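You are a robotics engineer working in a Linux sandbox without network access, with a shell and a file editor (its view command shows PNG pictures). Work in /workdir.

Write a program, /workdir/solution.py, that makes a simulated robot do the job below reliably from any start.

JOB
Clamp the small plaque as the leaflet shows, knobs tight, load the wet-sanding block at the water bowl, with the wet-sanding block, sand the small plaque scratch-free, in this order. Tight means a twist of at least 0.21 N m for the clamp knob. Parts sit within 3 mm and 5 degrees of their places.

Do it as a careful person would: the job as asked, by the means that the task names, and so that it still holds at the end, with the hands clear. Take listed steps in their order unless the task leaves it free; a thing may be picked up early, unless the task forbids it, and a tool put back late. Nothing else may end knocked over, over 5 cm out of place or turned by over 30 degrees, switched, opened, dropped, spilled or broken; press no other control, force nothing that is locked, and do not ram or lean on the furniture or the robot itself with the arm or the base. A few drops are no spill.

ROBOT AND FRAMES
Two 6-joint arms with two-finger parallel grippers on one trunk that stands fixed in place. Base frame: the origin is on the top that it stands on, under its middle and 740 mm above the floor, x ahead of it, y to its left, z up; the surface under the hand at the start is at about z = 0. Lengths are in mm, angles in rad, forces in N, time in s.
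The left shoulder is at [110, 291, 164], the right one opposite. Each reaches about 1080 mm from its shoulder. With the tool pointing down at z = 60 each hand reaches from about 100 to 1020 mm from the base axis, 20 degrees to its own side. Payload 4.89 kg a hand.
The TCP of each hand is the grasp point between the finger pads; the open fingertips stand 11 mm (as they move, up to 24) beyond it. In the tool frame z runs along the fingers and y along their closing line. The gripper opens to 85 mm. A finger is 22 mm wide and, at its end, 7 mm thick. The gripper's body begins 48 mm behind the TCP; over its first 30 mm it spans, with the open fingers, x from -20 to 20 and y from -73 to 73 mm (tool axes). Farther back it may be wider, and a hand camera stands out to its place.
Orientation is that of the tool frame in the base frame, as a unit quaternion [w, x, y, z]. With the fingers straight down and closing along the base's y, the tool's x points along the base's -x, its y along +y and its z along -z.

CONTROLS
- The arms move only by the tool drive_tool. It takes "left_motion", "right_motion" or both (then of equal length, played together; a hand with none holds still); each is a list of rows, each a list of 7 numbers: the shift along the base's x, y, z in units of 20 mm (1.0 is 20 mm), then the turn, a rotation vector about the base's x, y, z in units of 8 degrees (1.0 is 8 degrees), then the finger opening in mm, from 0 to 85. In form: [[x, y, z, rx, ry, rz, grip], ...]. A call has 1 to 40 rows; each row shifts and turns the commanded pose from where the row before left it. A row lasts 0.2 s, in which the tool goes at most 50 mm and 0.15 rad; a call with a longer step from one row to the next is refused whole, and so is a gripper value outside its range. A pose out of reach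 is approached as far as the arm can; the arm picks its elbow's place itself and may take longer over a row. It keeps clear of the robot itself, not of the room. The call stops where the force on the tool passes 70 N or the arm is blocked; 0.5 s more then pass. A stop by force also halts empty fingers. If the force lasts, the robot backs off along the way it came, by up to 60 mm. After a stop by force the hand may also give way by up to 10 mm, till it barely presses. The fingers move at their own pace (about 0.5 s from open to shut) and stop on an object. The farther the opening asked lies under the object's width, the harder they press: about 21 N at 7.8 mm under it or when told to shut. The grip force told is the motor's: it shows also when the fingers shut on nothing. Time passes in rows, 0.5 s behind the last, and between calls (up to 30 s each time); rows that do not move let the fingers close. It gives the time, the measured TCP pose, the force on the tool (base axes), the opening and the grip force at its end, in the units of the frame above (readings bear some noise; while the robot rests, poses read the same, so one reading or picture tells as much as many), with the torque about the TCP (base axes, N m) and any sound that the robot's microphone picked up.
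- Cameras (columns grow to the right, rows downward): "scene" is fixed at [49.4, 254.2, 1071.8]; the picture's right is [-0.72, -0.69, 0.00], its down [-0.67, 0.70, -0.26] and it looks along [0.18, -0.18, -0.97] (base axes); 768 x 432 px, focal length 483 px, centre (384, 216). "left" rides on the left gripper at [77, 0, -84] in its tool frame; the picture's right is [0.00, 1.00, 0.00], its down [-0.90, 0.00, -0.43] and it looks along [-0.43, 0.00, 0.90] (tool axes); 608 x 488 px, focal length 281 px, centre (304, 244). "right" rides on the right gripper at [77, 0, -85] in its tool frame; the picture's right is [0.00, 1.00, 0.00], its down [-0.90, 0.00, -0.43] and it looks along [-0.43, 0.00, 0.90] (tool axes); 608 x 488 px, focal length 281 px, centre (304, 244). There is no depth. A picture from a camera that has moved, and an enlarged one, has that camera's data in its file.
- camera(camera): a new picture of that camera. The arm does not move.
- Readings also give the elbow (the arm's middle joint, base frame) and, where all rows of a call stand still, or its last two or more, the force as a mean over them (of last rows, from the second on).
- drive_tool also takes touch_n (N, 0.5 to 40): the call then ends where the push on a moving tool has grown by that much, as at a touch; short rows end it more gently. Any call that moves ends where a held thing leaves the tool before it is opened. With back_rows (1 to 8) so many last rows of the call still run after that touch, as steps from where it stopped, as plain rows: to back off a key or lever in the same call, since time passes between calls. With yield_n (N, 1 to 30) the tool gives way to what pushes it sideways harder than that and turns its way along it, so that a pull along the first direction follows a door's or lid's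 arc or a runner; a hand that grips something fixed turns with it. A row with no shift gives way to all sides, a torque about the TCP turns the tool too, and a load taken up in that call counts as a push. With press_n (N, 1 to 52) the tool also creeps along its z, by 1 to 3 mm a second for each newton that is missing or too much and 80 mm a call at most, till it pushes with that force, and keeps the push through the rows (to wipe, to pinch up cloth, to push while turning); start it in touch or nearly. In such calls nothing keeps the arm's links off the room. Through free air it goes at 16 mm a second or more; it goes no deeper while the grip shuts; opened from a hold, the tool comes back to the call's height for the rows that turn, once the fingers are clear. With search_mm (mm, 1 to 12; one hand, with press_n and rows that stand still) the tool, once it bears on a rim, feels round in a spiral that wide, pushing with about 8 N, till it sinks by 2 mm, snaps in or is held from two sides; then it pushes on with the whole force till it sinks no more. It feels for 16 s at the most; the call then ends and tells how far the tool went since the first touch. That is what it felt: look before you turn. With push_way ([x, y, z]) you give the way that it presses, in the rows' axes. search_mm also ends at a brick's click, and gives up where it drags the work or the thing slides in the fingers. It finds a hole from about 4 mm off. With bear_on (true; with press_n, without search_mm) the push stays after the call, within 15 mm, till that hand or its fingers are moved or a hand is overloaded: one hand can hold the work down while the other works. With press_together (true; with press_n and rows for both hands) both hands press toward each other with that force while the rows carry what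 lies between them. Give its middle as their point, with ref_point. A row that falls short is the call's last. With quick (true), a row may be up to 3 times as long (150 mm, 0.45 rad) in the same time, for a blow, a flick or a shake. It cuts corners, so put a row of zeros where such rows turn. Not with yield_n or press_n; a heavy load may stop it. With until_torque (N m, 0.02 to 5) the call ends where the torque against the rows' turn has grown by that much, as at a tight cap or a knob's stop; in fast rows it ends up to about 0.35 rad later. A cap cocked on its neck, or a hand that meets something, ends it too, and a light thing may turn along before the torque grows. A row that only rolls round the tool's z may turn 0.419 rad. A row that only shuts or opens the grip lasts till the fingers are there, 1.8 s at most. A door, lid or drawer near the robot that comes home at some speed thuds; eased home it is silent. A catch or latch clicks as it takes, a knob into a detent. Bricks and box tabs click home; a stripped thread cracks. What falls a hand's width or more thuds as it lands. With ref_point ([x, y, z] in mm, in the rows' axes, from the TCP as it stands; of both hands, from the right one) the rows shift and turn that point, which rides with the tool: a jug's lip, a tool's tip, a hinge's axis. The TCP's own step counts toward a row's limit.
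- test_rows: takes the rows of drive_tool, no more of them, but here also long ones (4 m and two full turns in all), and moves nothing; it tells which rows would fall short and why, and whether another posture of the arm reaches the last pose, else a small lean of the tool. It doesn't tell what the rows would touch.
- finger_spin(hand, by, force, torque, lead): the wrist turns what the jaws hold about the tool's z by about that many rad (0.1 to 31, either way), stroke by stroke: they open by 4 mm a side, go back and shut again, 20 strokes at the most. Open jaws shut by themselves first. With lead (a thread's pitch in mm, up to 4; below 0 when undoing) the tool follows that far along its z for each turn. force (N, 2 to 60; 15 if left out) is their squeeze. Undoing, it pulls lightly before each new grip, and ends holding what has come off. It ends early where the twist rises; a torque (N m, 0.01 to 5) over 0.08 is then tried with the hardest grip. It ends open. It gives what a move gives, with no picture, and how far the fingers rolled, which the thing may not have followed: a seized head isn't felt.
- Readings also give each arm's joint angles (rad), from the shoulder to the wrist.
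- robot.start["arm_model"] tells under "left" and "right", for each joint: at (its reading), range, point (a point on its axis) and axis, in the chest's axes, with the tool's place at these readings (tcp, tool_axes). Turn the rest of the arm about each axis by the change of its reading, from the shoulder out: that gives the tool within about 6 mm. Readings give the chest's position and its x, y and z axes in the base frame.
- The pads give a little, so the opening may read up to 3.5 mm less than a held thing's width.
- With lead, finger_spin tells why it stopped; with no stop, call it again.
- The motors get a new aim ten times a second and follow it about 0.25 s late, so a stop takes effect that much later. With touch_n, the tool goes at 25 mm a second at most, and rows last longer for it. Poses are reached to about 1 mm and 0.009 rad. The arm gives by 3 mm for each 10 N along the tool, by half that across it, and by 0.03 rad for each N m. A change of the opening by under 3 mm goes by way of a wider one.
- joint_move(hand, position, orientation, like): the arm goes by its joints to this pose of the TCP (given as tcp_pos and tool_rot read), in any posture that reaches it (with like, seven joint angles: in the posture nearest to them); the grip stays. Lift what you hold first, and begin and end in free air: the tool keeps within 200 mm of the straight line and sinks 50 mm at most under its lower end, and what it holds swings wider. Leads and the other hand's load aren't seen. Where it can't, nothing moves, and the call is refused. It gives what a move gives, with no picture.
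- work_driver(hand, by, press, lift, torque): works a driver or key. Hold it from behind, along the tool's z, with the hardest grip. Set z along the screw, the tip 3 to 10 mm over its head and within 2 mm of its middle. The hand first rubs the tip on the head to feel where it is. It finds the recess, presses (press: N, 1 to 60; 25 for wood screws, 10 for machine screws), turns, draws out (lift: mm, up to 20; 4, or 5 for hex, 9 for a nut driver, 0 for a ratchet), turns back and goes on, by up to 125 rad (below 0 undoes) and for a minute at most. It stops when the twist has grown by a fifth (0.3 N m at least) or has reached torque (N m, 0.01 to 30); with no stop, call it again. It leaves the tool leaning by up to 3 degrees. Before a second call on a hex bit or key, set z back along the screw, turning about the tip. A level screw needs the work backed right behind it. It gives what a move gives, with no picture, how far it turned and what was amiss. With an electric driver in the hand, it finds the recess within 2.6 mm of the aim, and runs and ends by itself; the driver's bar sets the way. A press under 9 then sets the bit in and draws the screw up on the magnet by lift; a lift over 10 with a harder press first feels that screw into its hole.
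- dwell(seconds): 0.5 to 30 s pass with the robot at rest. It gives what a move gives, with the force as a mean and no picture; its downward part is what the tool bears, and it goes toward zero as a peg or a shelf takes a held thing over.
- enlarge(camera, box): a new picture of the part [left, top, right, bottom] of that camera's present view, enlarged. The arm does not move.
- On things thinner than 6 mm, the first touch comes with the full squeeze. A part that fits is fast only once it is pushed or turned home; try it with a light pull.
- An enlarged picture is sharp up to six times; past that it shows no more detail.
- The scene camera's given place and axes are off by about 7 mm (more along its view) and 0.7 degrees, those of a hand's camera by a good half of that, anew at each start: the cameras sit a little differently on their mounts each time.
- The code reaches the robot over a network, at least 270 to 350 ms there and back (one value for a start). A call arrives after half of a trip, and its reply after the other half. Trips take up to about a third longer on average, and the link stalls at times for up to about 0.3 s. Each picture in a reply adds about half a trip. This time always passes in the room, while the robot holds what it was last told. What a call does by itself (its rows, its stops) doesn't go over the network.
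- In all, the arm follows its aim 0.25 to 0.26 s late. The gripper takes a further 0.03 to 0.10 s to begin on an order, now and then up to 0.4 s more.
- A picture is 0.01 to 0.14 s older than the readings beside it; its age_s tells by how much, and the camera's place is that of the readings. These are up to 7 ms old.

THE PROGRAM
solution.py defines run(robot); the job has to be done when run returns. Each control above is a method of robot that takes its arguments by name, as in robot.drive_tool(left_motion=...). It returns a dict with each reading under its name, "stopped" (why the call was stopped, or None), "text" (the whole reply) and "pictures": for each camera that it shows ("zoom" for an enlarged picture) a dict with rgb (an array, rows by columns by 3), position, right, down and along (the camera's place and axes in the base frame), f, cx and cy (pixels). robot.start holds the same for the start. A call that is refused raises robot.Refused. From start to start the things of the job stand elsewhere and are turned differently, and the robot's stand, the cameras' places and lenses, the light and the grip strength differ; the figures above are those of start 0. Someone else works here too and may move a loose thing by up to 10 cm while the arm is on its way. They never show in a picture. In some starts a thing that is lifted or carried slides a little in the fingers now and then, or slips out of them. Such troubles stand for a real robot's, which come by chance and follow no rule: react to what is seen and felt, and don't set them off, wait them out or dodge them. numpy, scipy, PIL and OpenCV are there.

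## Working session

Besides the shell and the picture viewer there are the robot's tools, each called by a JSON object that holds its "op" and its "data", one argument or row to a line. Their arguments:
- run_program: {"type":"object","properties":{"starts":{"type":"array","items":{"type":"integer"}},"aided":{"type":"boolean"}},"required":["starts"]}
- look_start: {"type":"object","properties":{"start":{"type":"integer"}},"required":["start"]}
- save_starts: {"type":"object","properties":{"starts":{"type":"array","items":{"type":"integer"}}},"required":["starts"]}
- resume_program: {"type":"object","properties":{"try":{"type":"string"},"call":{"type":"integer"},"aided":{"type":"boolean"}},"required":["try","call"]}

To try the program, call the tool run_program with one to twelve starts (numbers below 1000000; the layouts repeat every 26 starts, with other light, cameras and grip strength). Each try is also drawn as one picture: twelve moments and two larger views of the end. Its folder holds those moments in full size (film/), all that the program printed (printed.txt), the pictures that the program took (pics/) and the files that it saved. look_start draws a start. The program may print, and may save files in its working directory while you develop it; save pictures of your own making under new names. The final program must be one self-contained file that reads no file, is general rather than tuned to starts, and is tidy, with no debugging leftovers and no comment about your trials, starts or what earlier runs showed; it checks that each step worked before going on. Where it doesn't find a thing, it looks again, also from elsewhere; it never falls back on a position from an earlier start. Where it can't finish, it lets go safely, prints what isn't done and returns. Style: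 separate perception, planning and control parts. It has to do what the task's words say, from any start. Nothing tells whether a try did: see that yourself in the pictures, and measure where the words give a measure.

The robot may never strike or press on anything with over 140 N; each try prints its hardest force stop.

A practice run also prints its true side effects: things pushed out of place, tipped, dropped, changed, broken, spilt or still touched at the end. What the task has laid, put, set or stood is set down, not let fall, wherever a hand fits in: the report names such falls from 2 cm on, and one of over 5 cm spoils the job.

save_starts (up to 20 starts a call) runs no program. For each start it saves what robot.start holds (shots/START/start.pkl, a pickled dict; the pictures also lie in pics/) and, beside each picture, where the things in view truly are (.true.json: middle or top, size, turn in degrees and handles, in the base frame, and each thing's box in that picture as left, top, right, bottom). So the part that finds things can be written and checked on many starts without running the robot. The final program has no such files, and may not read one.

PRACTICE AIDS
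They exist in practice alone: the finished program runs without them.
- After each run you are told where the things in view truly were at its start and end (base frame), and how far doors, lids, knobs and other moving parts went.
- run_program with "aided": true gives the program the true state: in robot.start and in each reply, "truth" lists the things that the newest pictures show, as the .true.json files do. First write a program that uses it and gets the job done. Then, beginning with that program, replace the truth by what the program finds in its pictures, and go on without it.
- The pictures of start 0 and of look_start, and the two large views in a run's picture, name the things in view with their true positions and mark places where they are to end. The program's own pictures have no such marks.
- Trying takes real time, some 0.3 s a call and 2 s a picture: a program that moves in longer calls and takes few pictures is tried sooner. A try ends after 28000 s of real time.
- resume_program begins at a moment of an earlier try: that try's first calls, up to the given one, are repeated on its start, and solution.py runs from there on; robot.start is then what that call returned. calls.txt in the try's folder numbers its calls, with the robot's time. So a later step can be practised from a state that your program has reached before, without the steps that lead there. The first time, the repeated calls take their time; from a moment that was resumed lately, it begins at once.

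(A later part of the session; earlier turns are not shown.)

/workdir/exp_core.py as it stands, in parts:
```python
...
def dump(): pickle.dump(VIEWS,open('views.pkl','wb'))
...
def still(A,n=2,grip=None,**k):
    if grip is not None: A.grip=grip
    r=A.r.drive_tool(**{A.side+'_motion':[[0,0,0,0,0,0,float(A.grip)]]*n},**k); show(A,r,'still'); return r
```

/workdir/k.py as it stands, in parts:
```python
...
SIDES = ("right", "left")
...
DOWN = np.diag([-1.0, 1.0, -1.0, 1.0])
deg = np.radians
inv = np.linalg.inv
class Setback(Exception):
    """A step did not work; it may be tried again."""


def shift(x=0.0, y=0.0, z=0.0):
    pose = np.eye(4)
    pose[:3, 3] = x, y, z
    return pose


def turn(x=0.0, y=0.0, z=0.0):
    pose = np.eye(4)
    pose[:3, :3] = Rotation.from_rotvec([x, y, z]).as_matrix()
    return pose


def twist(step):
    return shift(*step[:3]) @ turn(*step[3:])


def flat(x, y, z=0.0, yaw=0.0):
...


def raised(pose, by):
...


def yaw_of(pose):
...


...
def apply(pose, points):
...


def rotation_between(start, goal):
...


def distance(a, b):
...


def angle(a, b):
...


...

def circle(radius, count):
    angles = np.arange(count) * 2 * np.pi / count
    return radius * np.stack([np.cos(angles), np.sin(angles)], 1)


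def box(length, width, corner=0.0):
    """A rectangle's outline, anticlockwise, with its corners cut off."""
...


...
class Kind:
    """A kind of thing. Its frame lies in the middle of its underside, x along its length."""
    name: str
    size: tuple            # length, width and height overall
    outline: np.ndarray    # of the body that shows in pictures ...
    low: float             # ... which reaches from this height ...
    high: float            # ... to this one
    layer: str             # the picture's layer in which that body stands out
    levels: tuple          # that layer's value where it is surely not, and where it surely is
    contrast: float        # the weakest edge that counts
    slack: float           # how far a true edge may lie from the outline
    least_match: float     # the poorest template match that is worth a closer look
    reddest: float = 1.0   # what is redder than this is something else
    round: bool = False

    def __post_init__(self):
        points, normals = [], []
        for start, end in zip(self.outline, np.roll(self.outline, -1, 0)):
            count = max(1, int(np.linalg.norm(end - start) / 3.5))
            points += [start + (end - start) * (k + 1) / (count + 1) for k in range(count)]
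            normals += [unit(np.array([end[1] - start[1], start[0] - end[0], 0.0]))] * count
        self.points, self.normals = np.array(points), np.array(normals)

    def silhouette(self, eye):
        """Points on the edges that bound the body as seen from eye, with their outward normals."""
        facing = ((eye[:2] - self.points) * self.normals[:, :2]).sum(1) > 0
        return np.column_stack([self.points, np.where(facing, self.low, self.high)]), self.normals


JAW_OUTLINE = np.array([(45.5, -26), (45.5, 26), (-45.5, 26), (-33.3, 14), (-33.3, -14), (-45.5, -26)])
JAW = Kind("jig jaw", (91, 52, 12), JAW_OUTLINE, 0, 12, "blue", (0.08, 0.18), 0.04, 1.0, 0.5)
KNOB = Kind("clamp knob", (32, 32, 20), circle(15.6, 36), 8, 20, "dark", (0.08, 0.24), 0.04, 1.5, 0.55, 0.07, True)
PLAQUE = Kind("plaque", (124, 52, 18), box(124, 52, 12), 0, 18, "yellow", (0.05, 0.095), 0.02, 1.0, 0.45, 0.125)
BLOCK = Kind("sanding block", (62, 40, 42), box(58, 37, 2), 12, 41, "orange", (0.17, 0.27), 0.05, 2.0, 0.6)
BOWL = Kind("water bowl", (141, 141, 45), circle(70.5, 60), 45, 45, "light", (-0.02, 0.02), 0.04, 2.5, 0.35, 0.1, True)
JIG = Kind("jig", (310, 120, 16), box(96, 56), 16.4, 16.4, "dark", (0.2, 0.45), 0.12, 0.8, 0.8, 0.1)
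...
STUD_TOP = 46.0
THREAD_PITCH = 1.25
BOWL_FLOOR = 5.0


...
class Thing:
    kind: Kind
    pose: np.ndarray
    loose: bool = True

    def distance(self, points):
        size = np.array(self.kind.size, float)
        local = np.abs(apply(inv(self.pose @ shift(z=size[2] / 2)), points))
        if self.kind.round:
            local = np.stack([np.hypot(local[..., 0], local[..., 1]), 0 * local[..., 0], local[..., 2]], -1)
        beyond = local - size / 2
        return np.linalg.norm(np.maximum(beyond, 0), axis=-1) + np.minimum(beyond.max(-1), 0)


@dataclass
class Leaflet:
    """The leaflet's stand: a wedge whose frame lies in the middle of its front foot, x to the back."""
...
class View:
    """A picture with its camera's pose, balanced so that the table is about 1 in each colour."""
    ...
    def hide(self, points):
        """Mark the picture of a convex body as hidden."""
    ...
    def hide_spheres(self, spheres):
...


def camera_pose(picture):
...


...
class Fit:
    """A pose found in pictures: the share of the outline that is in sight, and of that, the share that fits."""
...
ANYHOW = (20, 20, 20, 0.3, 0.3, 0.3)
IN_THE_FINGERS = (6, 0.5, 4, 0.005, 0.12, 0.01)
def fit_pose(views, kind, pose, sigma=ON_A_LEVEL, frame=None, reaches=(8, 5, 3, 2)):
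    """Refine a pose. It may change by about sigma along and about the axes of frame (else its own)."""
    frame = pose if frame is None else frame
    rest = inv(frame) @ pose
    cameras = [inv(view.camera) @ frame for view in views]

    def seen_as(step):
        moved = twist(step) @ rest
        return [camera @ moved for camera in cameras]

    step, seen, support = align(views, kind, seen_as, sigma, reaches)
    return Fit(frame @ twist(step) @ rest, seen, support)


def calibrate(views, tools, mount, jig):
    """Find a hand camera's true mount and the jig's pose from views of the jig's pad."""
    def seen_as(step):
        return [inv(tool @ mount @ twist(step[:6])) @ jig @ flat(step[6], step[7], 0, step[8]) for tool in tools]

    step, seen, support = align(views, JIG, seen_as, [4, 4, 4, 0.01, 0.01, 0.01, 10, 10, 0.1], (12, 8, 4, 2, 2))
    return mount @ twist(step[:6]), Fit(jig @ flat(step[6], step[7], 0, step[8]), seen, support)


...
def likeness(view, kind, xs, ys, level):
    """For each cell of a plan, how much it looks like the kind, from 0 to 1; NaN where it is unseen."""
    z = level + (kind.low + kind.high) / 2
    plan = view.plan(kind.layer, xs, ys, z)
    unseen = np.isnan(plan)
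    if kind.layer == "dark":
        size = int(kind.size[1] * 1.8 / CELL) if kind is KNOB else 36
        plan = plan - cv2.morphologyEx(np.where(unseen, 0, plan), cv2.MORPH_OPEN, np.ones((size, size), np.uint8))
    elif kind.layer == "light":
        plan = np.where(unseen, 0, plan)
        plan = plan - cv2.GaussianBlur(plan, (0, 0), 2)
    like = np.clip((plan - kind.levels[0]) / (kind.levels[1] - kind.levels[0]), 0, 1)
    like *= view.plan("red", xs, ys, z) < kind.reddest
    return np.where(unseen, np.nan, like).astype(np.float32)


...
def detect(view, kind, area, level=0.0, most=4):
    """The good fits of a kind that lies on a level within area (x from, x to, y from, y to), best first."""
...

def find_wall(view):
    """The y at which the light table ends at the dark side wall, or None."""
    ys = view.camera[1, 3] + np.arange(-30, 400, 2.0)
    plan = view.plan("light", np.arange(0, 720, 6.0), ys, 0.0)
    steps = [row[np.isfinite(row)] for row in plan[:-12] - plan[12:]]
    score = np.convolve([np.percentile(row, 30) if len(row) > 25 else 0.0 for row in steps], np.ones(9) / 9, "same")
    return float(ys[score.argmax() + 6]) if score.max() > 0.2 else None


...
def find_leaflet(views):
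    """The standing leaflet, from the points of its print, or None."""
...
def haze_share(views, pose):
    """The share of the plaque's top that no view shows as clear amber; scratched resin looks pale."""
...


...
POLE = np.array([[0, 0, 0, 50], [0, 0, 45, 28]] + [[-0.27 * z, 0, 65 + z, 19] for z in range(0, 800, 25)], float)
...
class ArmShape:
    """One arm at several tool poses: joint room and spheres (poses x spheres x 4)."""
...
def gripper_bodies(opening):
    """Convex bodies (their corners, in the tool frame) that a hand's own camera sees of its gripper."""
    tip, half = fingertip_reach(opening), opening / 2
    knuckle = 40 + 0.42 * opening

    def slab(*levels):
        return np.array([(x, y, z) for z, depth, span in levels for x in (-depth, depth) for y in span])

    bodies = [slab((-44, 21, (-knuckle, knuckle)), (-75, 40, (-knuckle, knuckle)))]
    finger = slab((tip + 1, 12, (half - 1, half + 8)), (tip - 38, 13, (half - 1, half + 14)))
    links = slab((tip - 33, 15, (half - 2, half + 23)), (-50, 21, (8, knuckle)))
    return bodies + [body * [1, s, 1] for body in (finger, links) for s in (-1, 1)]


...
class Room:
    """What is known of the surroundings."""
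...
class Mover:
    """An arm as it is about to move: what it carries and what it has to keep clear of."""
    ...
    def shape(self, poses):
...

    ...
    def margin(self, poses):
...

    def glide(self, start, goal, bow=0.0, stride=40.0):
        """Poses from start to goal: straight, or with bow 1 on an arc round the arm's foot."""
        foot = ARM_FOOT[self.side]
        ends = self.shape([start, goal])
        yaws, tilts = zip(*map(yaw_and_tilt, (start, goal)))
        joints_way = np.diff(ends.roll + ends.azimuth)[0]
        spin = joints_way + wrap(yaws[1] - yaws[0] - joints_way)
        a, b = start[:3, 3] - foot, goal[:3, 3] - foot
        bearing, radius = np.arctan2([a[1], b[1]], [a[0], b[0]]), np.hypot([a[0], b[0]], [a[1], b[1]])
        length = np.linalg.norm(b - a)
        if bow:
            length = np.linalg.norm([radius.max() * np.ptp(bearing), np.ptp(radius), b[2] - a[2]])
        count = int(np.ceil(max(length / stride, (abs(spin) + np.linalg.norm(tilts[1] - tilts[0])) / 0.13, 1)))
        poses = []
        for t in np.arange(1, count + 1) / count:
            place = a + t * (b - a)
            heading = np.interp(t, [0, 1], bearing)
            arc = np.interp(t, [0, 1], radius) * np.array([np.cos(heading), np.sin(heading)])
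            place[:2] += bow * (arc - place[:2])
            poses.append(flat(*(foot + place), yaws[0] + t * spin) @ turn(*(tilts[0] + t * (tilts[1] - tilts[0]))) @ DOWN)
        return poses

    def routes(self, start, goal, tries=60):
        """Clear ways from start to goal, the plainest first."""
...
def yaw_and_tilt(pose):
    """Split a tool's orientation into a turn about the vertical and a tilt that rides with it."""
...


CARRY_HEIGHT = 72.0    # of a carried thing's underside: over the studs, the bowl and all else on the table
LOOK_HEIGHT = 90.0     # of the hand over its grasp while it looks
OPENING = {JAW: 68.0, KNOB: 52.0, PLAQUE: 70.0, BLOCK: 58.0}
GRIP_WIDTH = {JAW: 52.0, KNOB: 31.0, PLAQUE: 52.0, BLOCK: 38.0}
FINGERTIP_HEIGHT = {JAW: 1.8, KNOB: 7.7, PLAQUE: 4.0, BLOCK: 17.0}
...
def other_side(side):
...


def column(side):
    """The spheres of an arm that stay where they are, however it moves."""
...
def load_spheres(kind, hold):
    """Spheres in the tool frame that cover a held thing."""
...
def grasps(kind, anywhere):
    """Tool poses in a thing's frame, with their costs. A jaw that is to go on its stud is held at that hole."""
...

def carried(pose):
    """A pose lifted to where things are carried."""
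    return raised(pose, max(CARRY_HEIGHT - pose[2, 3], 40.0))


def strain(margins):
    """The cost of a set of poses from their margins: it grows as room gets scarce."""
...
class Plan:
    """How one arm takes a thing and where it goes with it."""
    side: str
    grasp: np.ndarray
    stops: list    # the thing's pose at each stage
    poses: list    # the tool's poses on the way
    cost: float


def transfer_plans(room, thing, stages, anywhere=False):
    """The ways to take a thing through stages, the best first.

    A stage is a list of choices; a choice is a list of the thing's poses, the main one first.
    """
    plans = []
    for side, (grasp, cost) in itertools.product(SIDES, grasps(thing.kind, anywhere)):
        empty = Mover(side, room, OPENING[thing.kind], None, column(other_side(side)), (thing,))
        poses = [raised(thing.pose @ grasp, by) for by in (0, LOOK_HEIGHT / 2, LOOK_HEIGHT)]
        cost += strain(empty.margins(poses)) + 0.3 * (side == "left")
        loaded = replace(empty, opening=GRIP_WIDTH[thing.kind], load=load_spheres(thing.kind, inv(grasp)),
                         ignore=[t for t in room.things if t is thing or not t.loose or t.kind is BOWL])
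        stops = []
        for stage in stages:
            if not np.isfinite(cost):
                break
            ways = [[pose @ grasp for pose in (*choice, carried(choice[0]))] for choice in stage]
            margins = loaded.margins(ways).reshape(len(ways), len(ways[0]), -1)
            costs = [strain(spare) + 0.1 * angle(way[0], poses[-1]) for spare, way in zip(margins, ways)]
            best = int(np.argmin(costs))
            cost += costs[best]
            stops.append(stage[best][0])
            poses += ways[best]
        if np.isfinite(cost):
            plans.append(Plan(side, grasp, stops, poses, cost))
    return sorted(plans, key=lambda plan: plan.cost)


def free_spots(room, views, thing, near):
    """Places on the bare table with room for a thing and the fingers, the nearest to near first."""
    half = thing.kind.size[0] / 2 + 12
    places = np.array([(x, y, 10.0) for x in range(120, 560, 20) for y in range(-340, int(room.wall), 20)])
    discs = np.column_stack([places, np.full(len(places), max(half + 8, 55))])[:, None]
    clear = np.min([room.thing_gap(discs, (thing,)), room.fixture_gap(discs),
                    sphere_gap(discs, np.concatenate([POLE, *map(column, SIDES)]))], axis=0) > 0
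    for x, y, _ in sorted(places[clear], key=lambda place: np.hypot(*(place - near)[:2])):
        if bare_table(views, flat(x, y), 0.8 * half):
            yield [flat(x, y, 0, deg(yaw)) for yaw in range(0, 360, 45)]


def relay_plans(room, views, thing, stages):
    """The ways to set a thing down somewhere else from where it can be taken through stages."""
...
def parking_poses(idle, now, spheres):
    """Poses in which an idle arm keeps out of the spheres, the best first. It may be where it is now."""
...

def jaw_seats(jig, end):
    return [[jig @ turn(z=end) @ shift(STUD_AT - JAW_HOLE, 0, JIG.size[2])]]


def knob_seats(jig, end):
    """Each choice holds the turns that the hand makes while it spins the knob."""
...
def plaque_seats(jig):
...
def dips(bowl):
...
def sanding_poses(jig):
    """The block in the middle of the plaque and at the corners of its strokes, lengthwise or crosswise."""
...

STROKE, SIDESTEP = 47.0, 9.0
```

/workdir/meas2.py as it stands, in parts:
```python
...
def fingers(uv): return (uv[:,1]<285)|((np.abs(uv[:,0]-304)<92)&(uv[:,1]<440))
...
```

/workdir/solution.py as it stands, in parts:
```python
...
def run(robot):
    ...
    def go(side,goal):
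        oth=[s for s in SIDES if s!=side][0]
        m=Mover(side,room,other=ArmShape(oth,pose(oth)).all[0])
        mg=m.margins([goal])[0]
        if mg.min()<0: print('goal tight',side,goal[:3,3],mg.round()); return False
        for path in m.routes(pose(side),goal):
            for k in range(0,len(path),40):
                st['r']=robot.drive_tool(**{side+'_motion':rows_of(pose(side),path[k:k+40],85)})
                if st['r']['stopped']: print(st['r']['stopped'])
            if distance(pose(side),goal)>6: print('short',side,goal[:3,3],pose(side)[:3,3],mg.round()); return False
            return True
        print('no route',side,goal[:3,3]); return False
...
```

```bash
cd /workdir; python - <<'E'
import re
def sub(path,a,b):
    s=open(path).read(); assert a in s,(path,a); open(path,'w').write(s.replace(a,b))
sub('src/a_geometry.py','''def circle(radius, count):''','''def line(start, goal, stride):
    """Poses on the straight way from start to goal, at most stride apart."""
    way, spin = goal[:3, 3] - start[:3, 3], rotation_between(start, goal)
    count = int(np.ceil(max(np.linalg.norm(way) / stride, np.linalg.norm(spin) / 0.1, 1)))
    return [shift(*(start[:3, 3] + t * way)) @ turn(*(t * spin)) @ shift(*-start[:3, 3]) @ start
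            for t in np.arange(1, count + 1) / count]


def circle(radius, count):''')
sub('src/a2_things.py','''    round: bool = False
''','''    round: bool = False
    least_support: float = 0.7    # the share of its visible outline that has to show as an edge
''')
sub('src/a2_things.py','''JAW_OUTLINE = np.array([(45.5, -26), (45.5, 26), (-45.5, 26), (-33.3, 14), (-33.3, -14), (-45.5, -26)])
JAW = Kind("jig jaw", (91, 52, 12), JAW_OUTLINE, 0, 12, "blue", (0.08, 0.18), 0.04, 1.0, 0.5)
KNOB = Kind("clamp knob", (32, 32, 20), circle(15.6, 36), 8, 20, "dark", (0.08, 0.24), 0.04, 1.5, 0.55, 0.07, True)
PLAQUE = Kind("plaque", (124, 52, 18), box(124, 52, 12), 0, 18, "yellow", (0.05, 0.095), 0.02, 1.0, 0.45, 0.125)
BLOCK = Kind("sanding block", (62, 40, 42), box(58, 37, 2), 12, 41, "orange", (0.17, 0.27), 0.05, 2.0, 0.6)
''','''JAW_OUTLINE = np.array([(45.8, -26), (45.8, 26), (-45.8, 26), (-33.7, 13.6), (-33.7, -13.6), (-45.8, -26)])
JAW = Kind("jig jaw", (91, 52, 12), JAW_OUTLINE, 1, 12.4, "blue", (0.08, 0.18), 0.04, 1.2, 0.5)
KNOB = Kind("clamp knob", (32, 32, 20), circle(15.8, 36), 7, 20.3, "dark", (0.08, 0.24), 0.04, 1.5, 0.55, 0.07,
            round=True, least_support=0.85)
PLAQUE = Kind("plaque", (124, 52, 18), box(123, 51, 12), 0, 18, "yellow", (0.05, 0.095), 0.02, 1.8, 0.45, 0.125)
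BLOCK = Kind("sanding block", (62, 40, 42), box(59, 37.2, 2), 13, 41, "orange", (0.17, 0.27), 0.05, 2.0, 0.6)
''')
sub('src/a2_things.py','''        return np.linalg.norm(np.maximum(beyond, 0), axis=-1) + np.minimum(beyond.max(-1), 0)
''','''        return np.linalg.norm(np.maximum(beyond, 0), axis=-1) + np.minimum(beyond.max(-1), 0)

    def corners(self):
        return apply(self.pose, [(x, y, z) for x, y in self.kind.outline for z in (0, self.kind.size[2])])
''')
sub('src/b_percept.py','''    pose: np.ndarray
    seen: float
    support: float

    @property
    def good(self):
        return self.seen >= 0.45 and self.support >= 0.7
''','''    kind: Kind
    pose: np.ndarray
    seen: float
    support: float

    @property
    def good(self):
        return self.seen >= 0.4 and self.support >= self.kind.least_support
''')
sub('src/b_percept.py','return Fit(frame @','return Fit(kind, frame @')
sub('src/b_percept.py','''def calibrate(views, tools, mount, jig):
    """Find a hand camera's true mount and the jig's pose from views of the jig's pad."""
    def seen_as(step):
        return [inv(tool @ mount @ twist(step[:6])) @ jig @ flat(step[6], step[7], 0, step[8]) for tool in tools]
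''','''def calibrate(views, jig):
    """Find how a camera's mount is off, and the jig's pose, from views of the jig's pad."""
    def seen_as(step):
        return [inv(view.camera @ twist(step[:6])) @ jig @ flat(step[6], step[7], 0, step[8]) for view in views]
''')
sub('src/b_percept.py','return mount @ twist(step[:6]), Fit(jig @','return twist(step[:6]), Fit(JIG, jig @')
sub('src/b_percept.py','''    like *= view.plan("red", xs, ys, z) < kind.reddest
''','''    like *= cv2.GaussianBlur(np.nan_to_num(view.plan("red", xs, ys, z)), (0, 0), 3) < kind.reddest
''')
sub('src/b_percept.py','''def find_wall(view):''','''def best_attested(fits):
    """The best fit of each thing among fits from several views, the best attested thing first."""
    groups = []
    for fit in sorted(fits, key=lambda fit: -fit.merit):
        same = [group for group in groups if distance(group[0].pose, fit.pose) < 0.8 * fit.kind.size[1]]
        if same:
            same[0].append(fit)
        else:
            groups.append([fit])
    return [group[0] for group in sorted(groups, key=lambda group: -sum(fit.merit ** 4 for fit in group))]


def find_wall(view):''')
sub('src/c_arm.py','slab((-44, 21,','slab((-52, 21,')
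sub('src/d_route.py','stride=40.0','stride=32.0')
sub('src/d_route.py','import','import') if False else None
sub('src/e_plan.py','''

STROKE, SIDESTEP = 47.0, 9.0
''','')
sub('src/e_plan.py','''LOOK_HEIGHT = 90.0     # of the hand over its grasp while it looks
''','''LOOK_HEIGHT = 90.0     # of the hand over its grasp while it looks
STROKE, SIDESTEP = 47.0, 9.0    # of the block from the plaque's middle, along and across it
''')
s=open('src/e_plan.py').read()
a=s.index('def transfer_plans'); b=s.index('def free_spots')
s=s[:a]+'''def best_choice(loaded, stage, grasp, before):
    """The cost, the thing's pose and the tool's poses for the best of a stage's choices.

    A stage is a list of choices; a choice is a list of the thing's poses, the main one first.
    """
    ways = [[pose @ grasp for pose in (*choice, carried(choice[0]))] for choice in stage]
    margins = loaded.margins(ways).reshape(len(ways), len(ways[0]), -1)
    costs = [strain(spare) + 0.1 * angle(way[0], before) for spare, way in zip(margins, ways)]
    best = int(np.argmin(costs))
    return costs[best], stage[best][0], ways[best]


def lone_mover(side, room, thing, grasp=None):
    """An arm at work on a thing, with the other arm out of its way: about to take it, or holding it by a grasp."""
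    mover = Mover(side, room, OPENING[thing.kind], None, column(other_side(side)), (thing,))
    if grasp is None:
        return mover
    return replace(mover, opening=GRIP_WIDTH[thing.kind], load=load_spheres(thing.kind, inv(grasp)),
                   ignore=[t for t in room.things if t is thing or not t.loose or t.kind is BOWL])


def transfer_plans(room, thing, stages, anywhere=False):
    """The ways to take a thing through stages, the best first."""
    plans = []
    for side, (grasp, cost) in itertools.product(SIDES, grasps(thing.kind, anywhere)):
        poses = [raised(thing.pose @ grasp, by) for by in (0, LOOK_HEIGHT / 2, LOOK_HEIGHT)]
        cost += strain(lone_mover(side, room, thing).margins(poses)) + 0.3 * (side == "left")
        stops = []
        for stage in stages:
            if np.isfinite(cost):
                more, stop, way = best_choice(lone_mover(side, room, thing, grasp), stage, grasp, poses[-1])
                cost, stops, poses = cost + more, stops + [stop], poses + way
        if np.isfinite(cost):
            plans.append(Plan(thing, side, grasp, stops, poses, cost))
    return sorted(plans, key=lambda plan: plan.cost)


'''+s[b:]
s=s.replace('''    """How one arm takes a thing and where it goes with it."""
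''','''    """How one arm takes a thing and where it goes with it."""
    thing: Thing
''')
s=s.replace('''def jaw_seats''','''def vantage(side, room, place, height, yaw):
    """A pose with the tool down, as nearly over a place as the arm can be; None if there is none."""
    offsets = sorted(itertools.product(range(-150, 151, 30), repeat=2), key=np.linalg.norm)
    poses = [flat(place[0] + x, place[1] + y, height, yaw) @ DOWN for x, y in offsets if np.hypot(x, y) <= height / 2]
    roomy = Mover(side, room, other=column(other_side(side))).margins(poses).min(1) >= 8
    return poses[roomy.argmax()] if roomy.any() else None


def overviews(wall):
    """Side, place, height and yaw of views that together show the whole table."""
    middle = wall - 520
    views = [("left", 330, wall - 200, 0), ("left", 330, wall - 200, 165), ("right", 330, middle, 0),
             ("right", 300, middle - 130, 0), ("right", 330, middle - 180, 170), ("right", 330, middle + 20, 170),
             ("right", 160, middle - 20, 90)]
    return [(side, (x, y), 380, deg(yaw)) for side, x, y, yaw in views]


def closer_views(wall, near):
    """The like for a search that begins near a place and goes on over the whole table."""
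    places = [near] + sorted(itertools.product((160, 400), np.arange(wall - 140, wall - 900, -180)),
                             key=lambda place: np.hypot(*(place - near)))
    for place, yaw in itertools.product(places, (0, 150, 260)):
        yield ("right" if place[1] < 380 else "left"), place, 260, deg(yaw)


def jaw_seats''')
s+='''

def sanding_path(jig, block, rounds):
    """The block's poses as it goes up and down the plaque, from its pose in the middle and back to it."""
    lap = [(STROKE, SIDESTEP), (-STROKE, SIDESTEP), (-STROKE, -SIDESTEP), (STROKE, -SIDESTEP),
           (-STROKE, 0), (STROKE, 0)]
    stops = [block] + [jig @ shift(x, y) @ inv(jig) @ block for x, y in rounds * lap] + [block]
    return [pose for a, b in zip(stops, stops[1:]) for pose in line(a, b, 10)]
'''
open('src/e_plan.py','w').write(s)
E
cat > src/f_control.py <<'E'


# ----------------------------------------------------------------------------
# Control
# ----------------------------------------------------------------------------

class Link:
    """The line to the robot. It keeps the newest readings."""

    def __init__(self, robot):
        self.robot, self.readings = robot, robot.start

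    def call(self, control, **arguments):
        try:
            reply = getattr(self.robot, control)(**arguments)
        except self.robot.Refused as refusal:
            raise Setback(f"the robot refused {control}: {refusal}") from refusal
        if control not in ("camera", "test_rows"):
            self.readings = reply
        return reply


class Arm:
    """One arm: its readings, what it holds and its elementary moves."""
    MOST_ROWS = 40

    def __init__(self, link, side):
        self.link, self.side = link, side
        self.grip = 85.0
        self.thing = None    # what it holds,
        self.hold = None     # that thing's pose in the tool frame,
        self.origin = None   # and its pose where it was taken
        self.mount = inv(self.pose) @ camera_pose(link.readings["pictures"][side])
        self.mount_error = np.eye(4)

    @property
    def pose(self):
        w, x, y, z = self.link.readings[f"{self.side}_tool_rot"]
        return shift(*self.link.readings[f"{self.side}_tcp_pos"]) @ turn(*Rotation.from_quat([x, y, z, w]).as_rotvec())

    @property
    def width(self):
        return float(np.clip(self.link.readings[f"{self.side}_width"], 0, 85))

    @property
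    def holding(self):
        return self.thing is not None and abs(self.width - GRIP_WIDTH[self.thing.kind]) < 5

    def motion(self, poses):
        rows = [[*((b[:3, 3] - a[:3, 3]) / 20).tolist(), *(rotation_between(a, b) / deg(8)).tolist(), self.grip]
                for a, b in zip([self.pose, *poses], poses)]
        return {f"{self.side}_motion": rows}

    def drive(self, poses, **options):
        """Go through poses. Gives the robot's reason if it stopped at a touch or at the end of a search."""
        for first in range(0, len(poses), self.MOST_ROWS):
            reply = self.link.call("drive_tool", **self.motion(poses[first:first + self.MOST_ROWS]), **options)
            stopped = reply["stopped"] or ""
            if self.thing and ("left the tool" in stopped or not self.holding):
                self.thing.pose = self.pose @ self.hold
                raise Slip(f"the {self.thing.kind.name} slipped out of the fingers")
            if stopped and (not options or "passed its limit" in stopped or "blocked" in stopped):
                raise Setback(f"the {self.side} arm stopped: {stopped}")
            if stopped:
                return stopped
        return None

    def can_follow(self, path):
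        stride = 1 + len(path) // self.MOST_ROWS
        return "would fall short" not in self.link.call("test_rows", **self.motion(path[::-stride][::-1]))["text"]

    def move(self, goal, stride=12.0):
        self.drive(line(self.pose, goal, stride))

    def settle(self, goal, tolerance=0.5):
        """Move to a goal nearby and make up for what is missing."""
        for _ in range(6):
            self.move(goal)
            if distance(self.pose, goal) < tolerance and angle(self.pose, goal) < 0.008:
                return
        if distance(self.pose, goal) > 2.5:
            raise Setback(f"the {self.side} hand does not get to its place")

    def lower(self, goal, touch):
        """Go slowly towards a goal till the hand touches something. Tells whether it did."""
        return self.drive(line(self.pose, goal, 2.5), touch_n=touch) is not None

    def press(self, force, poses=None, **options):
        """Bear down with a force while going through poses, or standing still."""
        self.drive(poses or [self.pose] * 3, press_n=force, push_way=[0, 0, -1], **options)

    def set_grip(self, opening):
        if opening != self.grip:
            self.grip = float(opening)
            self.drive([self.pose])

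    def let_go(self):
        thing, self.thing = self.thing, None
        thing.pose = self.pose @ self.hold
        self.set_grip(OPENING[thing.kind])

    def spin(self, torque):
        """Screw down what is between the fingers, for one call. Gives the robot's reason if it stopped."""
        reply = self.link.call("finger_spin", hand=self.side, by=31, force=15, torque=torque, lead=THREAD_PITCH)
        self.grip = self.width
        return reply["stopped"]


class Cell:
    """Both arms in their surroundings: getting about, looking, and keeping the room's model up to date."""

    def __init__(self, robot):
        self.link = Link(robot)
        self.arms = {side: Arm(self.link, side) for side in SIDES}
        self.room = Room(np.inf, Leaflet(shift(380), np.inf))
        self.views = [self.view_of(self.arms[side], robot.start["pictures"][side]) for side in SIDES]
        left_arm = self.spheres(self.arms["left"])
        self.room.wall = find_wall(self.views[1]) or (left_arm[:, 1] + left_arm[:, 3]).max() + 10
        self.jig = None

    def other(self, arm):
        return self.arms[other_side(arm.side)]

    @staticmethod
    def spheres(arm):
        return ArmShape(arm.side, arm.pose, arm.width).all[0]

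    def mover(self, arm):
        load = load_spheres(arm.thing.kind, arm.hold) if arm.thing else None
        return Mover(arm.side, self.room, arm.width, load, self.spheres(self.other(arm)), (arm.thing,))

    def try_travel(self, arm, goal):
        """Go to a goal by a clear way, if there is one as things stand."""
        if distance(arm.pose, goal) < 2 and angle(arm.pose, goal) < 0.02:
            return True
        for path in itertools.islice(self.mover(arm).routes(arm.pose, goal), 5):
            if arm.can_follow(path):
                arm.drive(path)
                return distance(arm.pose, goal) < 12 and angle(arm.pose, goal) < 0.1
        return False

    def travel(self, arm, goal):
        """Go to a goal; the other arm makes way if it has to."""
        if self.mover(arm).margin([goal]) >= 0 and self.try_travel(arm, goal):
            return
        alone = replace(self.mover(arm), other=column(other_side(arm.side)))
        self.make_way(arm, next(alone.routes(arm.pose, goal), [goal])[::-3])
        if not self.try_travel(arm, goal):
            raise Setback(f"the {arm.side} arm finds no clear way")

    def make_way(self, arm, poses, may_retreat=True):
        """Park the other arm clear of this one's poses. If this one bars its way, it gives way first."""
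        idle = self.other(arm)
        spheres = self.mover(arm).shape(poses).all.reshape(-1, 4)
        choices = parking_poses(self.mover(idle), idle.pose, spheres)[:5]
        if any(self.try_travel(idle, pose) for pose in choices[:1 if may_retreat else 5]):
            return
        if not (may_retreat and choices):
            raise Setback(f"the {idle.side} arm cannot make way")
        alone = replace(self.mover(idle), other=column(arm.side))
        self.make_way(idle, next(alone.routes(idle.pose, choices[0]), choices[:1])[::-3], False)
        self.make_way(arm, poses, False)

    def view_of(self, arm, picture):
        """A view in which the robot, the wall and the leaflet are marked as hidden."""
        view = View(picture, camera_pose(picture) @ arm.mount_error)
        view.hide_spheres(ArmShape(arm.side, arm.pose).trunk[0])
        view.hide_spheres(np.concatenate([self.spheres(self.other(arm)), POLE]))
        for body in gripper_bodies(arm.width):
            view.hide(apply(self.tool_in(view, arm), body))
        if np.isfinite(self.room.leaflet.doubt):
            self.hide_fixtures(view)
        return view

    @staticmethod
    def tool_in(view, arm):
        """The tool's pose at the time of a view."""
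        return view.camera @ inv(arm.mount @ arm.mount_error)

    def hide_fixtures(self, view):
        view.hide(self.room.leaflet.corners())
        view.hide([(x, self.room.wall + 15, z) for x in (-300, 900) for z in (0, 250)])

    def look(self, arm):
        return self.view_of(arm, self.link.call("camera", camera=arm.side)["pictures"][arm.side])

    def look_from(self, viewpoints):
        """Views from those viewpoints (side, place, height, yaw) that can be reached, taken as they are asked for."""
        for side, place, height, yaw in viewpoints:
            pose = vantage(side, self.room, place, height, yaw)
            if pose is None:
                continue
            try:
                self.travel(self.arms[side], pose)
            except Setback:
                continue
            yield self.look(self.arms[side])

    def explore(self):
        """Look over the table for the leaflet and the things of the job."""
        for arm in self.arms.values():
            self.try_travel(arm, raised(arm.pose, max(380 - arm.pose[2, 3], 0)))
        self.views += self.look_from(overviews(self.room.wall))
        leaflet = find_leaflet(self.views)
        for view in self.look_from([] if leaflet else [(side, (450, y), 420, deg(yaw)) for side, (_, y), _, _
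                                                      in overviews(self.room.wall)[1:5] for yaw in (-30, 30)]):
            self.views.append(view)
        leaflet = leaflet or find_leaflet(self.views)
        if leaflet:
            self.room.leaflet = leaflet
            for view in self.views:
                self.hide_fixtures(view)
        for kind, count in ((JIG, 1), (JAW, 2), (KNOB, 2), (PLAQUE, 1), (BLOCK, 1), (BOWL, 1)):
            fits = [fit for view in self.views for fit in detect(view, kind, self.table_area())]
            self.room.things += [Thing(kind, fit.pose) for fit in best_attested(fits)[:count]]

    def table_area(self):
        return 0, 560, self.room.wall - 900, self.room.wall - 40

    def loose(self, kind):
        """The loose things of a kind. If none is known, they are searched for."""
        if not any(thing.kind is kind and thing.loose for thing in self.room.things):
            self.search(kind, np.array([280.0, self.room.wall - 450]))
        return [thing for thing in self.room.things if thing.kind is kind and thing.loose]

    def spot(self, view, kind, near, but=None):
        """The fit of a thing of a kind in a view, leaving out those that are known (but one), or None."""
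        for thing in self.room.things:
            if thing.kind is kind and thing is not but:
                view.hide(thing.corners())
        fits = detect(view, kind, self.table_area())
        return min(fits, key=lambda fit: np.hypot(*(fit.pose[:2, 3] - near)) / 1000 - fit.merit, default=None)

    def search(self, kind, near):
        for view in self.look_from(closer_views(self.room.wall, near)):
            self.views.append(view)
            fit = self.spot(view, kind, near)
            if fit:
                self.room.things.append(Thing(kind, fit.pose))
                return
        raise Failure(f"no {kind.name} was found")

    def calibrate(self):
        """Measure each hand camera's mount, and where exactly the jig is."""
        jig = self.loose(JIG)[0]
        poses = []
        for side in SIDES[::-1]:
            rounds = ((120, 0), (220, 60), (130, 120), (240, 180), (120, 240), (200, 300))
            views = list(self.look_from((side, jig.pose[:2, 3], height, deg(yaw)) for height, yaw in rounds))
            if len(views) >= 3:
                error, fit = calibrate(views, jig.pose)
                if fit.good:
                    self.arms[side].mount_error = self.arms[side].mount_error @ error
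                    poses += [fit.pose] * len(views)
        if not poses:
            self.room.things.remove(jig)
            raise Setback("the jig could not be measured")
        self.jig = jig.pose = flat(*np.mean(poses, 0)[:3, 3], yaw_of(np.mean(poses, 0)))
        jig.loose = False

    def confirm(self, arm, thing):
        """Look at a thing from close by and bring its pose up to date. Tells by how far that changed."""
        view, before = self.look(arm), thing.pose
        fit = fit_lying(view, thing.kind, thing.pose)
        if not fit.good:
            fit = self.spot(view, thing.kind, before[:2, 3], but=thing)
        if not fit:
            self.room.things.remove(thing)
            raise Missing(thing)
        thing.pose = nearest_twin(thing.kind, fit.pose, before)
        return distance(before, thing.pose) + thing.kind.size[0] / 2 * angle(before, thing.pose)

    def check_hold(self, arm):
        """Look how the held thing sits in the fingers."""
        view = self.look(arm)
        tool = self.tool_in(view, arm)
        fit = fit_pose([view], arm.thing.kind, tool @ arm.hold, IN_THE_FINGERS, tool)
        if fit.support >= 0.6 and fit.seen >= 0.25:
            arm.hold = inv(tool) @ fit.pose
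E
cat > src/g_job.py <<'E'


# ----------------------------------------------------------------------------
# The job
# ----------------------------------------------------------------------------

KNOB_TORQUE = 0.3
SANDING_FORCE = 10.0


class Job:
    TRIES = 7

    def __init__(self, robot):
        self.cell = Cell(robot)
        self.room = self.cell.room
        self.steps = [
            ("look over the table", self.cell.explore),
            ("measure the jig", self.cell.calibrate),
            ("fit the first jaw", lambda: self.fit_jaw(0)),
            ("fit the second jaw", lambda: self.fit_jaw(np.pi)),
            ("tighten the first knob", lambda: self.fit_knob(0)),
            ("tighten the second knob", lambda: self.fit_knob(np.pi)),
            ("lay the plaque between the jaws", self.fit_plaque),
            ("wet the block and sand the plaque", self.sand)]

    def run(self):
        try:
            while self.steps:
                self.persist(*self.steps[0])
                del self.steps[0]
        except Failure as failure:
            print(f"Stopped: {failure}. Not done: {'; '.join(name for name, _ in self.steps)}.")
        self.recover()

    def persist(self, name, step):
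        """Do a step, and after a setback tidy up and do it again."""
        for _ in range(self.TRIES):
            try:
                return step()
            except Setback as setback:
                print(f"Setback ({name}): {setback}.")
                self.recover(setback)
        raise Failure(f"could not {name}")

    def recover(self, setback=None):
        """Leave both hands empty and clear of the things, and look for what has gone astray."""
        lost = setback.thing if isinstance(setback, Missing) else None
        for arm in self.cell.arms.values():
            try:
                if arm.holding:
                    self.rise(arm)
                    self.put_down(arm, arm.origin)
            except Setback as trouble:
                print(f"While putting back: {trouble}.")
            if arm.thing and not arm.holding:
                lost, arm.thing = arm.thing, None
                self.room.things.remove(lost)
            try:
                self.rise(arm)
            except Setback as trouble:
                print(f"While drawing back: {trouble}.")
        if lost and setback:
            self.cell.search(lost.kind, lost.pose[:2, 3])

    @staticmethod
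    def rise(arm):
        """Draw a hand straight up to where it is clear of all things."""
        lowest = (arm.pose @ arm.hold)[2, 3] if arm.thing else arm.pose[2, 3] - 45
        if lowest < CARRY_HEIGHT - 3:
            arm.move(raised(arm.pose, CARRY_HEIGHT - lowest))

    def fetch(self, kind, stages):
        """Take a loose thing of a kind in a way that suits the stages it is to go through. Gives the arm."""
        for _ in range(5):
            things = self.cell.loose(kind)
            plans = [plan for thing in things for plan in transfer_plans(self.room, thing, stages)]
            relays = [] if plans else [plan for thing in things
                                       for plan in relay_plans(self.room, self.cell.views, thing, stages)]
            if not plans + relays:
                self.room.things.remove(things[0])
                raise Setback(f"no hand can get at the {kind.name}")
            plan = min(plans + relays, key=lambda plan: plan.cost + distance(plan.thing.pose, plan.stops[0]) / 400)
            arm = self.cell.arms[plan.side]
            if self.take(arm, plan):
                if plans:
                    return arm
                self.put_down(arm, plan.stops[0])
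        raise Setback(f"the {kind.name} could not be taken")

    def take(self, arm, plan):
        """Grip and lift a thing. Gives False if it does not lie as planned."""
        thing = plan.thing
        self.cell.make_way(arm, plan.poses)
        arm.set_grip(OPENING[thing.kind])
        self.cell.travel(arm, raised(thing.pose @ plan.grasp, LOOK_HEIGHT))
        if self.cell.confirm(arm, thing) > 15:
            return False
        goal = thing.pose @ plan.grasp
        if lone_mover(arm.side, self.room, thing).margin([goal, raised(goal, 45)]) < 0:
            return False
        arm.settle(raised(goal, 45), 1.0)
        touched = arm.lower(goal, 6)
        if touched or self.cell.confirm(arm, thing) > 4:
            self.rise(arm)
            return False
        arm.settle(thing.pose @ plan.grasp, 0.7)
        arm.set_grip(0)
        arm.thing, arm.origin, arm.hold = thing, thing.pose, centred(inv(arm.pose) @ thing.pose)
        if not arm.holding:
            arm.let_go()
            raise Setback(f"the fingers did not close on the {thing.kind.name}")
        self.rise(arm)
        return True

    def bring(self, arm, stage):
        """Carry the held thing over the best of a stage's choices, and look how it is held. Gives that choice."""
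        grasp = inv(arm.hold)
        cost, stop, poses = best_choice(lone_mover(arm.side, self.room, arm.thing, grasp), stage, grasp, arm.pose)
        if not np.isfinite(cost):
            raise Setback(f"the {arm.thing.kind.name} cannot be brought to its place as it is held")
        if self.cell.mover(arm).margins(poses)[:, 3].min() < 0:
            self.cell.make_way(arm, poses)
        self.cell.travel(arm, carried(stop) @ grasp)
        self.cell.check_hold(arm)
        return stop

    def touch_down(self, arm, place, above):
        """Lower the held thing from a height over a place till it bears. Gives its height over that place."""
        goal = place @ inv(arm.hold)
        arm.settle(raised(goal, above))
        arm.lower(raised(goal, -8), 3)
        return (arm.pose @ arm.hold)[2, 3] - place[2, 3]

    def put_down(self, arm, place):
        self.cell.travel(arm, carried(place) @ inv(arm.hold))
        self.cell.check_hold(arm)
        self.touch_down(arm, place, 55)
        arm.let_go()
        self.rise(arm)

    def insert(self, arm, seat, above, force, tolerance):
        """Feel the held part into its seat, from a height at which it is still free."""
        def seated():
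            return (arm.pose @ arm.hold)[2, 3] - seat[2, 3] < tolerance

        for search in (3, 4, 5):
            self.touch_down(arm, seat, above)
            for _ in range(2):
                arm.press(force, search_mm=search)
                if seated():
                    return
            self.rise(arm)
            self.cell.check_hold(arm)
        raise Setback(f"the {arm.thing.kind.name} does not go into its place")

    def verify(self, arm, thing, seat):
        """Draw back from a fitted part and look that it sits in its place."""
        arm.move(raised(arm.pose, LOOK_HEIGHT))
        fit = fit_pose([self.cell.look(arm)], thing.kind, seat, ANYHOW, reaches=(5, 3, 2))
        thing.pose, thing.loose = seat, False

    def fit_jaw(self, end):
        stage = jaw_seats(self.cell.jig, end)
        arm = self.fetch(JAW, [stage])
        jaw, seat = arm.thing, self.bring(arm, stage)
        self.insert(arm, seat, STUD_TOP + 6 - seat[2, 3], 8, 4)
        arm.let_go()
        self.verify(arm, jaw, seat)

    def fit_knob(self, end):
        stage = knob_seats(self.cell.jig, end)
        arm = self.fetch(KNOB, [stage])
        knob, seat = arm.thing, self.bring(arm, stage)
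        self.insert(arm, raised(seat, THREAD_LENGTH), 16, 6, 3)
        arm.let_go()
        axis = flat(*seat[:2, 3], arm.pose[2, 3], yaw_and_tilt(arm.pose)[0]) @ DOWN
        arm.settle(axis)
        for _ in range(6):
            stopped = arm.spin(KNOB_TORQUE)
            if stopped:
                break
        if "rose to the torque" not in (stopped or ""):
            raise Failure(f"the knob did not come tight ({stopped})")
        self.verify(arm, knob, seat)

    def fit_plaque(self):
        stage = plaque_seats(self.cell.jig)
        arm = self.fetch(PLAQUE, [stage])
        plaque, seat = arm.thing, self.bring(arm, stage)
        self.insert(arm, seat, 18, 8, 2.5)
        arm.let_go()
        self.verify(arm, plaque, seat)

    def sand(self):
        bowl = self.cell.loose(BOWL)[0]
        stage = sanding_poses(self.cell.jig)
        arm = self.fetch(BLOCK, [dips(bowl.pose), stage])
        self.wet(arm, bowl)
        middle = self.bring(arm, stage)
        if abs(self.touch_down(arm, middle, 15)) > 6:
            raise Setback("the block does not meet the plaque's top")
        start = arm.pose
        arm.press(SANDING_FORCE, sanding_path(self.cell.jig, start, 2))
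        self.rise(arm)
        self.put_down(arm, arm.origin)
        views = list(self.cell.look_from((arm.side, self.cell.jig[:2, 3], 150, deg(yaw)) for yaw in (0, 180)))
        print("haze", haze_share(views, plaque_seats(self.cell.jig)[0][0]))

    def wet(self, arm, bowl):
        """Dip the held block to the bowl's floor."""
        for _ in range(3):
            dip = self.bring(arm, dips(bowl.pose))
            if self.cell.confirm(arm, bowl) < 15:
                break
        if abs(self.touch_down(arm, dip, 55)) > 8:
            raise Setback("the block does not meet the bowl's floor")
        self.cell.link.call("dwell", seconds=2)
        self.rise(arm)


def run(robot):
    Job(robot).run()
E
python - <<'E'
def sub(path,a,b):
    s=open(path).read(); assert a in s,(path,a); open(path,'w').write(s.replace(a,b))
sub('/workdir/src/a_geometry.py','''    """A step did not work; it may be tried again."""
''','''    """A step did not work; it may be tried again."""


class Slip(Setback):
    """A held thing has left the fingers."""


class Missing(Setback):
    """A thing is not where it was seen."""

    def __init__(self, thing):
        super().__init__(f"the {thing.kind.name} is no longer where it was")
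        self.thing = thing


class Failure(Exception):
    """The job cannot be finished."""
''')
sub('/workdir/src/a2_things.py','''THREAD_PITCH = 1.25
''','''THREAD_PITCH = 1.25
THREAD_LENGTH = 7.6  # by which a knob goes down from where its thread takes
''')
sub('/workdir/src/b_percept.py','''def best_attested(''','''def nearest_twin(kind, pose, like):
    """Of the poses in which a thing would look the same, the one that is turned most like another."""
    if kind.round:
        return pose @ turn(z=yaw_of(inv(pose) @ like))
    return pose @ turn(z=np.pi) if kind is not JAW and angle(pose, like) > np.pi / 2 else pose


def best_attested(''')
sub('/workdir/src/e_plan.py','''def carried(pose):''','''def centred(hold):
    """A thing's pose in the tool frame once the closing fingers have centred it and turned it square."""
    if abs(hold[1, 1]) > 0.98:
        across = hold[:3, 1] * np.sign(hold[1, 1])
        hold = shift(*hold[:3, 3]) @ turn(*np.cross(across, [0, 1, 0])) @ shift(*-hold[:3, 3]) @ hold
    return shift(y=-hold[1, 3]) @ hold


def carried(pose):''')
E
cat > src/z_dev.py <<'E'


# ---- development only
import pickle, time, traceback, sys
np.set_printoptions(precision=1, suppress=True, linewidth=220)
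LOG = []; SAVED = []; STATE = {"n": 0, "truth": {}}
def log(*a):
    LOG.append(" ".join(str(x) for x in a))
def ps(p):
    y, t = yaw_and_tilt(p) if p[2, 2] < 0 else (yaw_of(p), Rotation.from_matrix((turn(z=-yaw_of(p)) @ p)[:3, :3]).as_rotvec())
    return f"({p[0,3]:.1f},{p[1,3]:.1f},{p[2,3]:.1f}|{np.degrees(y):.1f}|{np.degrees(t[0]):.1f},{np.degrees(t[1]):.1f})"
_print = print
def print(*a):
    log("PRINT", *a); _print(f"[{STATE['n']}]", *a)
_call = Link.call
def call(self, control, **k):
    STATE["n"] += 1
    r = _call(self, control, **k)
    side = k.get("hand") or k.get("camera") or ("left" if "left_motion" in k else "right")
    opts = {a: b for a, b in k.items() if "motion" not in a and a != "push_way"}
    rows = len(k.get(side + "_motion", []))
    if control == "camera":
        STATE["pic"] = r["pictures"][side]
        if r.get("truth"): STATE["truth"] = r["truth"]
        log(STATE["n"], "camera", side)
    elif control == "test_rows":
        if "would fall short" in r["text"] or STATE["n"] < 3: log(STATE["n"], "test", side, r["text"][:300].replace("\n", " | "))
    else:
        extra = " | ".join(l for l in r["text"].split("\n") if not l.startswith(("left_", "right_", "chest", "t:", "stops so far")) and "joints allow" not in l)
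        w, x, y, z = r[side + "_tool_rot"]
        p = shift(*r[side + "_tcp_pos"]) @ turn(*Rotation.from_quat([x, y, z, w]).as_rotvec())
        log(STATE["n"], f"t{r['t']:.0f}", control[:5], side[0], rows, opts or "", ps(p), "f", r[side + "_wrist_force"], "w", r[side + "_width"], extra[:230].replace("; the commanded pose now lies on the row's line, as far along as the tool got", "").replace("; the commanded pose is now the measured one", ""))
    return r
Link.call = call
_view_of = Cell.view_of
def view_of(self, arm, picture):
    v = _view_of(self, arm, picture)
    v.n = STATE["n"]
    ok, jpg = cv2.imencode(".png", np.asarray(picture["rgb"])[..., ::-1])
    SAVED.append(dict(n=STATE["n"], side=arm.side, png=jpg, pic={a: b for a, b in picture.items() if a != "rgb"}, camera=v.camera, hidden=np.packbits(v.hidden),
                      tool=self.tool_in(v, arm), width=arm.width, truth=STATE["truth"], held=arm.thing and arm.thing.kind.name, hold=arm.hold, jig=getattr(self, "jig", None),
                      by=sys._getframe(2).f_code.co_name, things=[(t.kind.name, t.pose, t.loose) for t in self.room.things]))
    return v
Cell.view_of = view_of
def true_of(kind, pose):
    c = [t for t in (STATE["truth"] or []) if t["name"].split()[-1] == kind.name.split()[-1]]
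    if not c: return ""
    t = min(c, key=lambda t: np.hypot(*(pose[:2, 3] - t["centre"][:2])))
    return f"true {t['centre']} {t.get('yaw')} {t.get('tilt', '')} mid {apply(pose, [0, 0, kind.size[2] / 2])}"
_fit_pose = fit_pose
def fit_pose(views, kind, pose, *a, **k):
    f = _fit_pose(views, kind, pose, *a, **k)
    by = sys._getframe(1).f_code.co_name
    if by in ("check_hold", "verify"):
        log("  fit", by, kind.name, ps(pose), "->", ps(f.pose), f"seen {f.seen:.2f} sup {f.support:.2f}", true_of(kind, f.pose))
    return f
_fit_lying = fit_lying
def fit_lying(view, kind, pose):
    f = _fit_lying(view, kind, pose)
    if sys._getframe(1).f_code.co_name == "confirm":
        log("  fit confirm", kind.name, ps(pose), "->", ps(f.pose), f"seen {f.seen:.2f} sup {f.support:.2f}", true_of(kind, f.pose))
    return f
_calibrate = calibrate
def calibrate(views, jig):
    e, f = _calibrate(views, jig)
    log("  calib", len(views), e[:3, 3], 1000 * Rotation.from_matrix(e[:3, :3]).as_rotvec(), ps(f.pose), f"{f.seen:.2f} {f.support:.2f}")
    return e, f
def traced(cls, name):
    old = getattr(cls, name)
    def new(self, *a, **k):
        log(">>", name, *[x.side if isinstance(x, Arm) else x.name if isinstance(x, Kind) else f"{x.thing.kind.name} cost {x.cost:.1f} grasp {ps(x.grasp)}" if isinstance(x, Plan) else x if isinstance(x, (str, bool)) else "" for x in a])
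        r = old(self, *a, **k)
        if name in ("explore", "search"): log("  things", [(t.kind.name, ps(t.pose)) for t in self.room.things], "wall", self.room.wall, "leaflet", ps(self.room.leaflet.pose), self.room.leaflet.doubt)
        return r
    setattr(cls, name, new)
for c, names in ((Cell, ("explore", "search", "make_way")), (Job, ("persist", "take", "bring", "put_down", "insert"))):
    for n in names: traced(c, n)
_run = run
def run(robot):
    t0 = time.process_time()
    try:
        _run(robot)
    except Exception:
        print(traceback.format_exc()[-900:])
    finally:
        _print("calls", STATE["n"], "cpu", round(time.process_time() - t0))
        open("log.txt", "w").write("\n".join(LOG) + "\n")
        pickle.dump(SAVED, open("views.pkl", "wb"))
E
cat > mk.sh <<'E'
cat src/a_geometry.py src/a2_things.py src/b_percept.py src/c_arm.py src/d_route.py src/e_plan.py src/f_control.py src/g_job.py > k.py
if [ "$1" = final ]; then cp k.py solution.py; else cat k.py src/z_dev.py > solution.py; fi
python -c "import solution"
E
sh mk.sh; wc -l k.py
```

```text
1374 k.pyTraceback (most recent call last):
  File "<stdin>", line 4, in <module>
  File "<stdin>", line 3, in sub
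AssertionError: ('src/a_geometry.py', 'def circle(radius, count):')
Traceback (most recent call last):
  File "<stdin>", line 26, in <module>
  File "<stdin>", line 2, in sub
AssertionError: ('/workdir/src/b_percept.py', 'def best_attested(')
```

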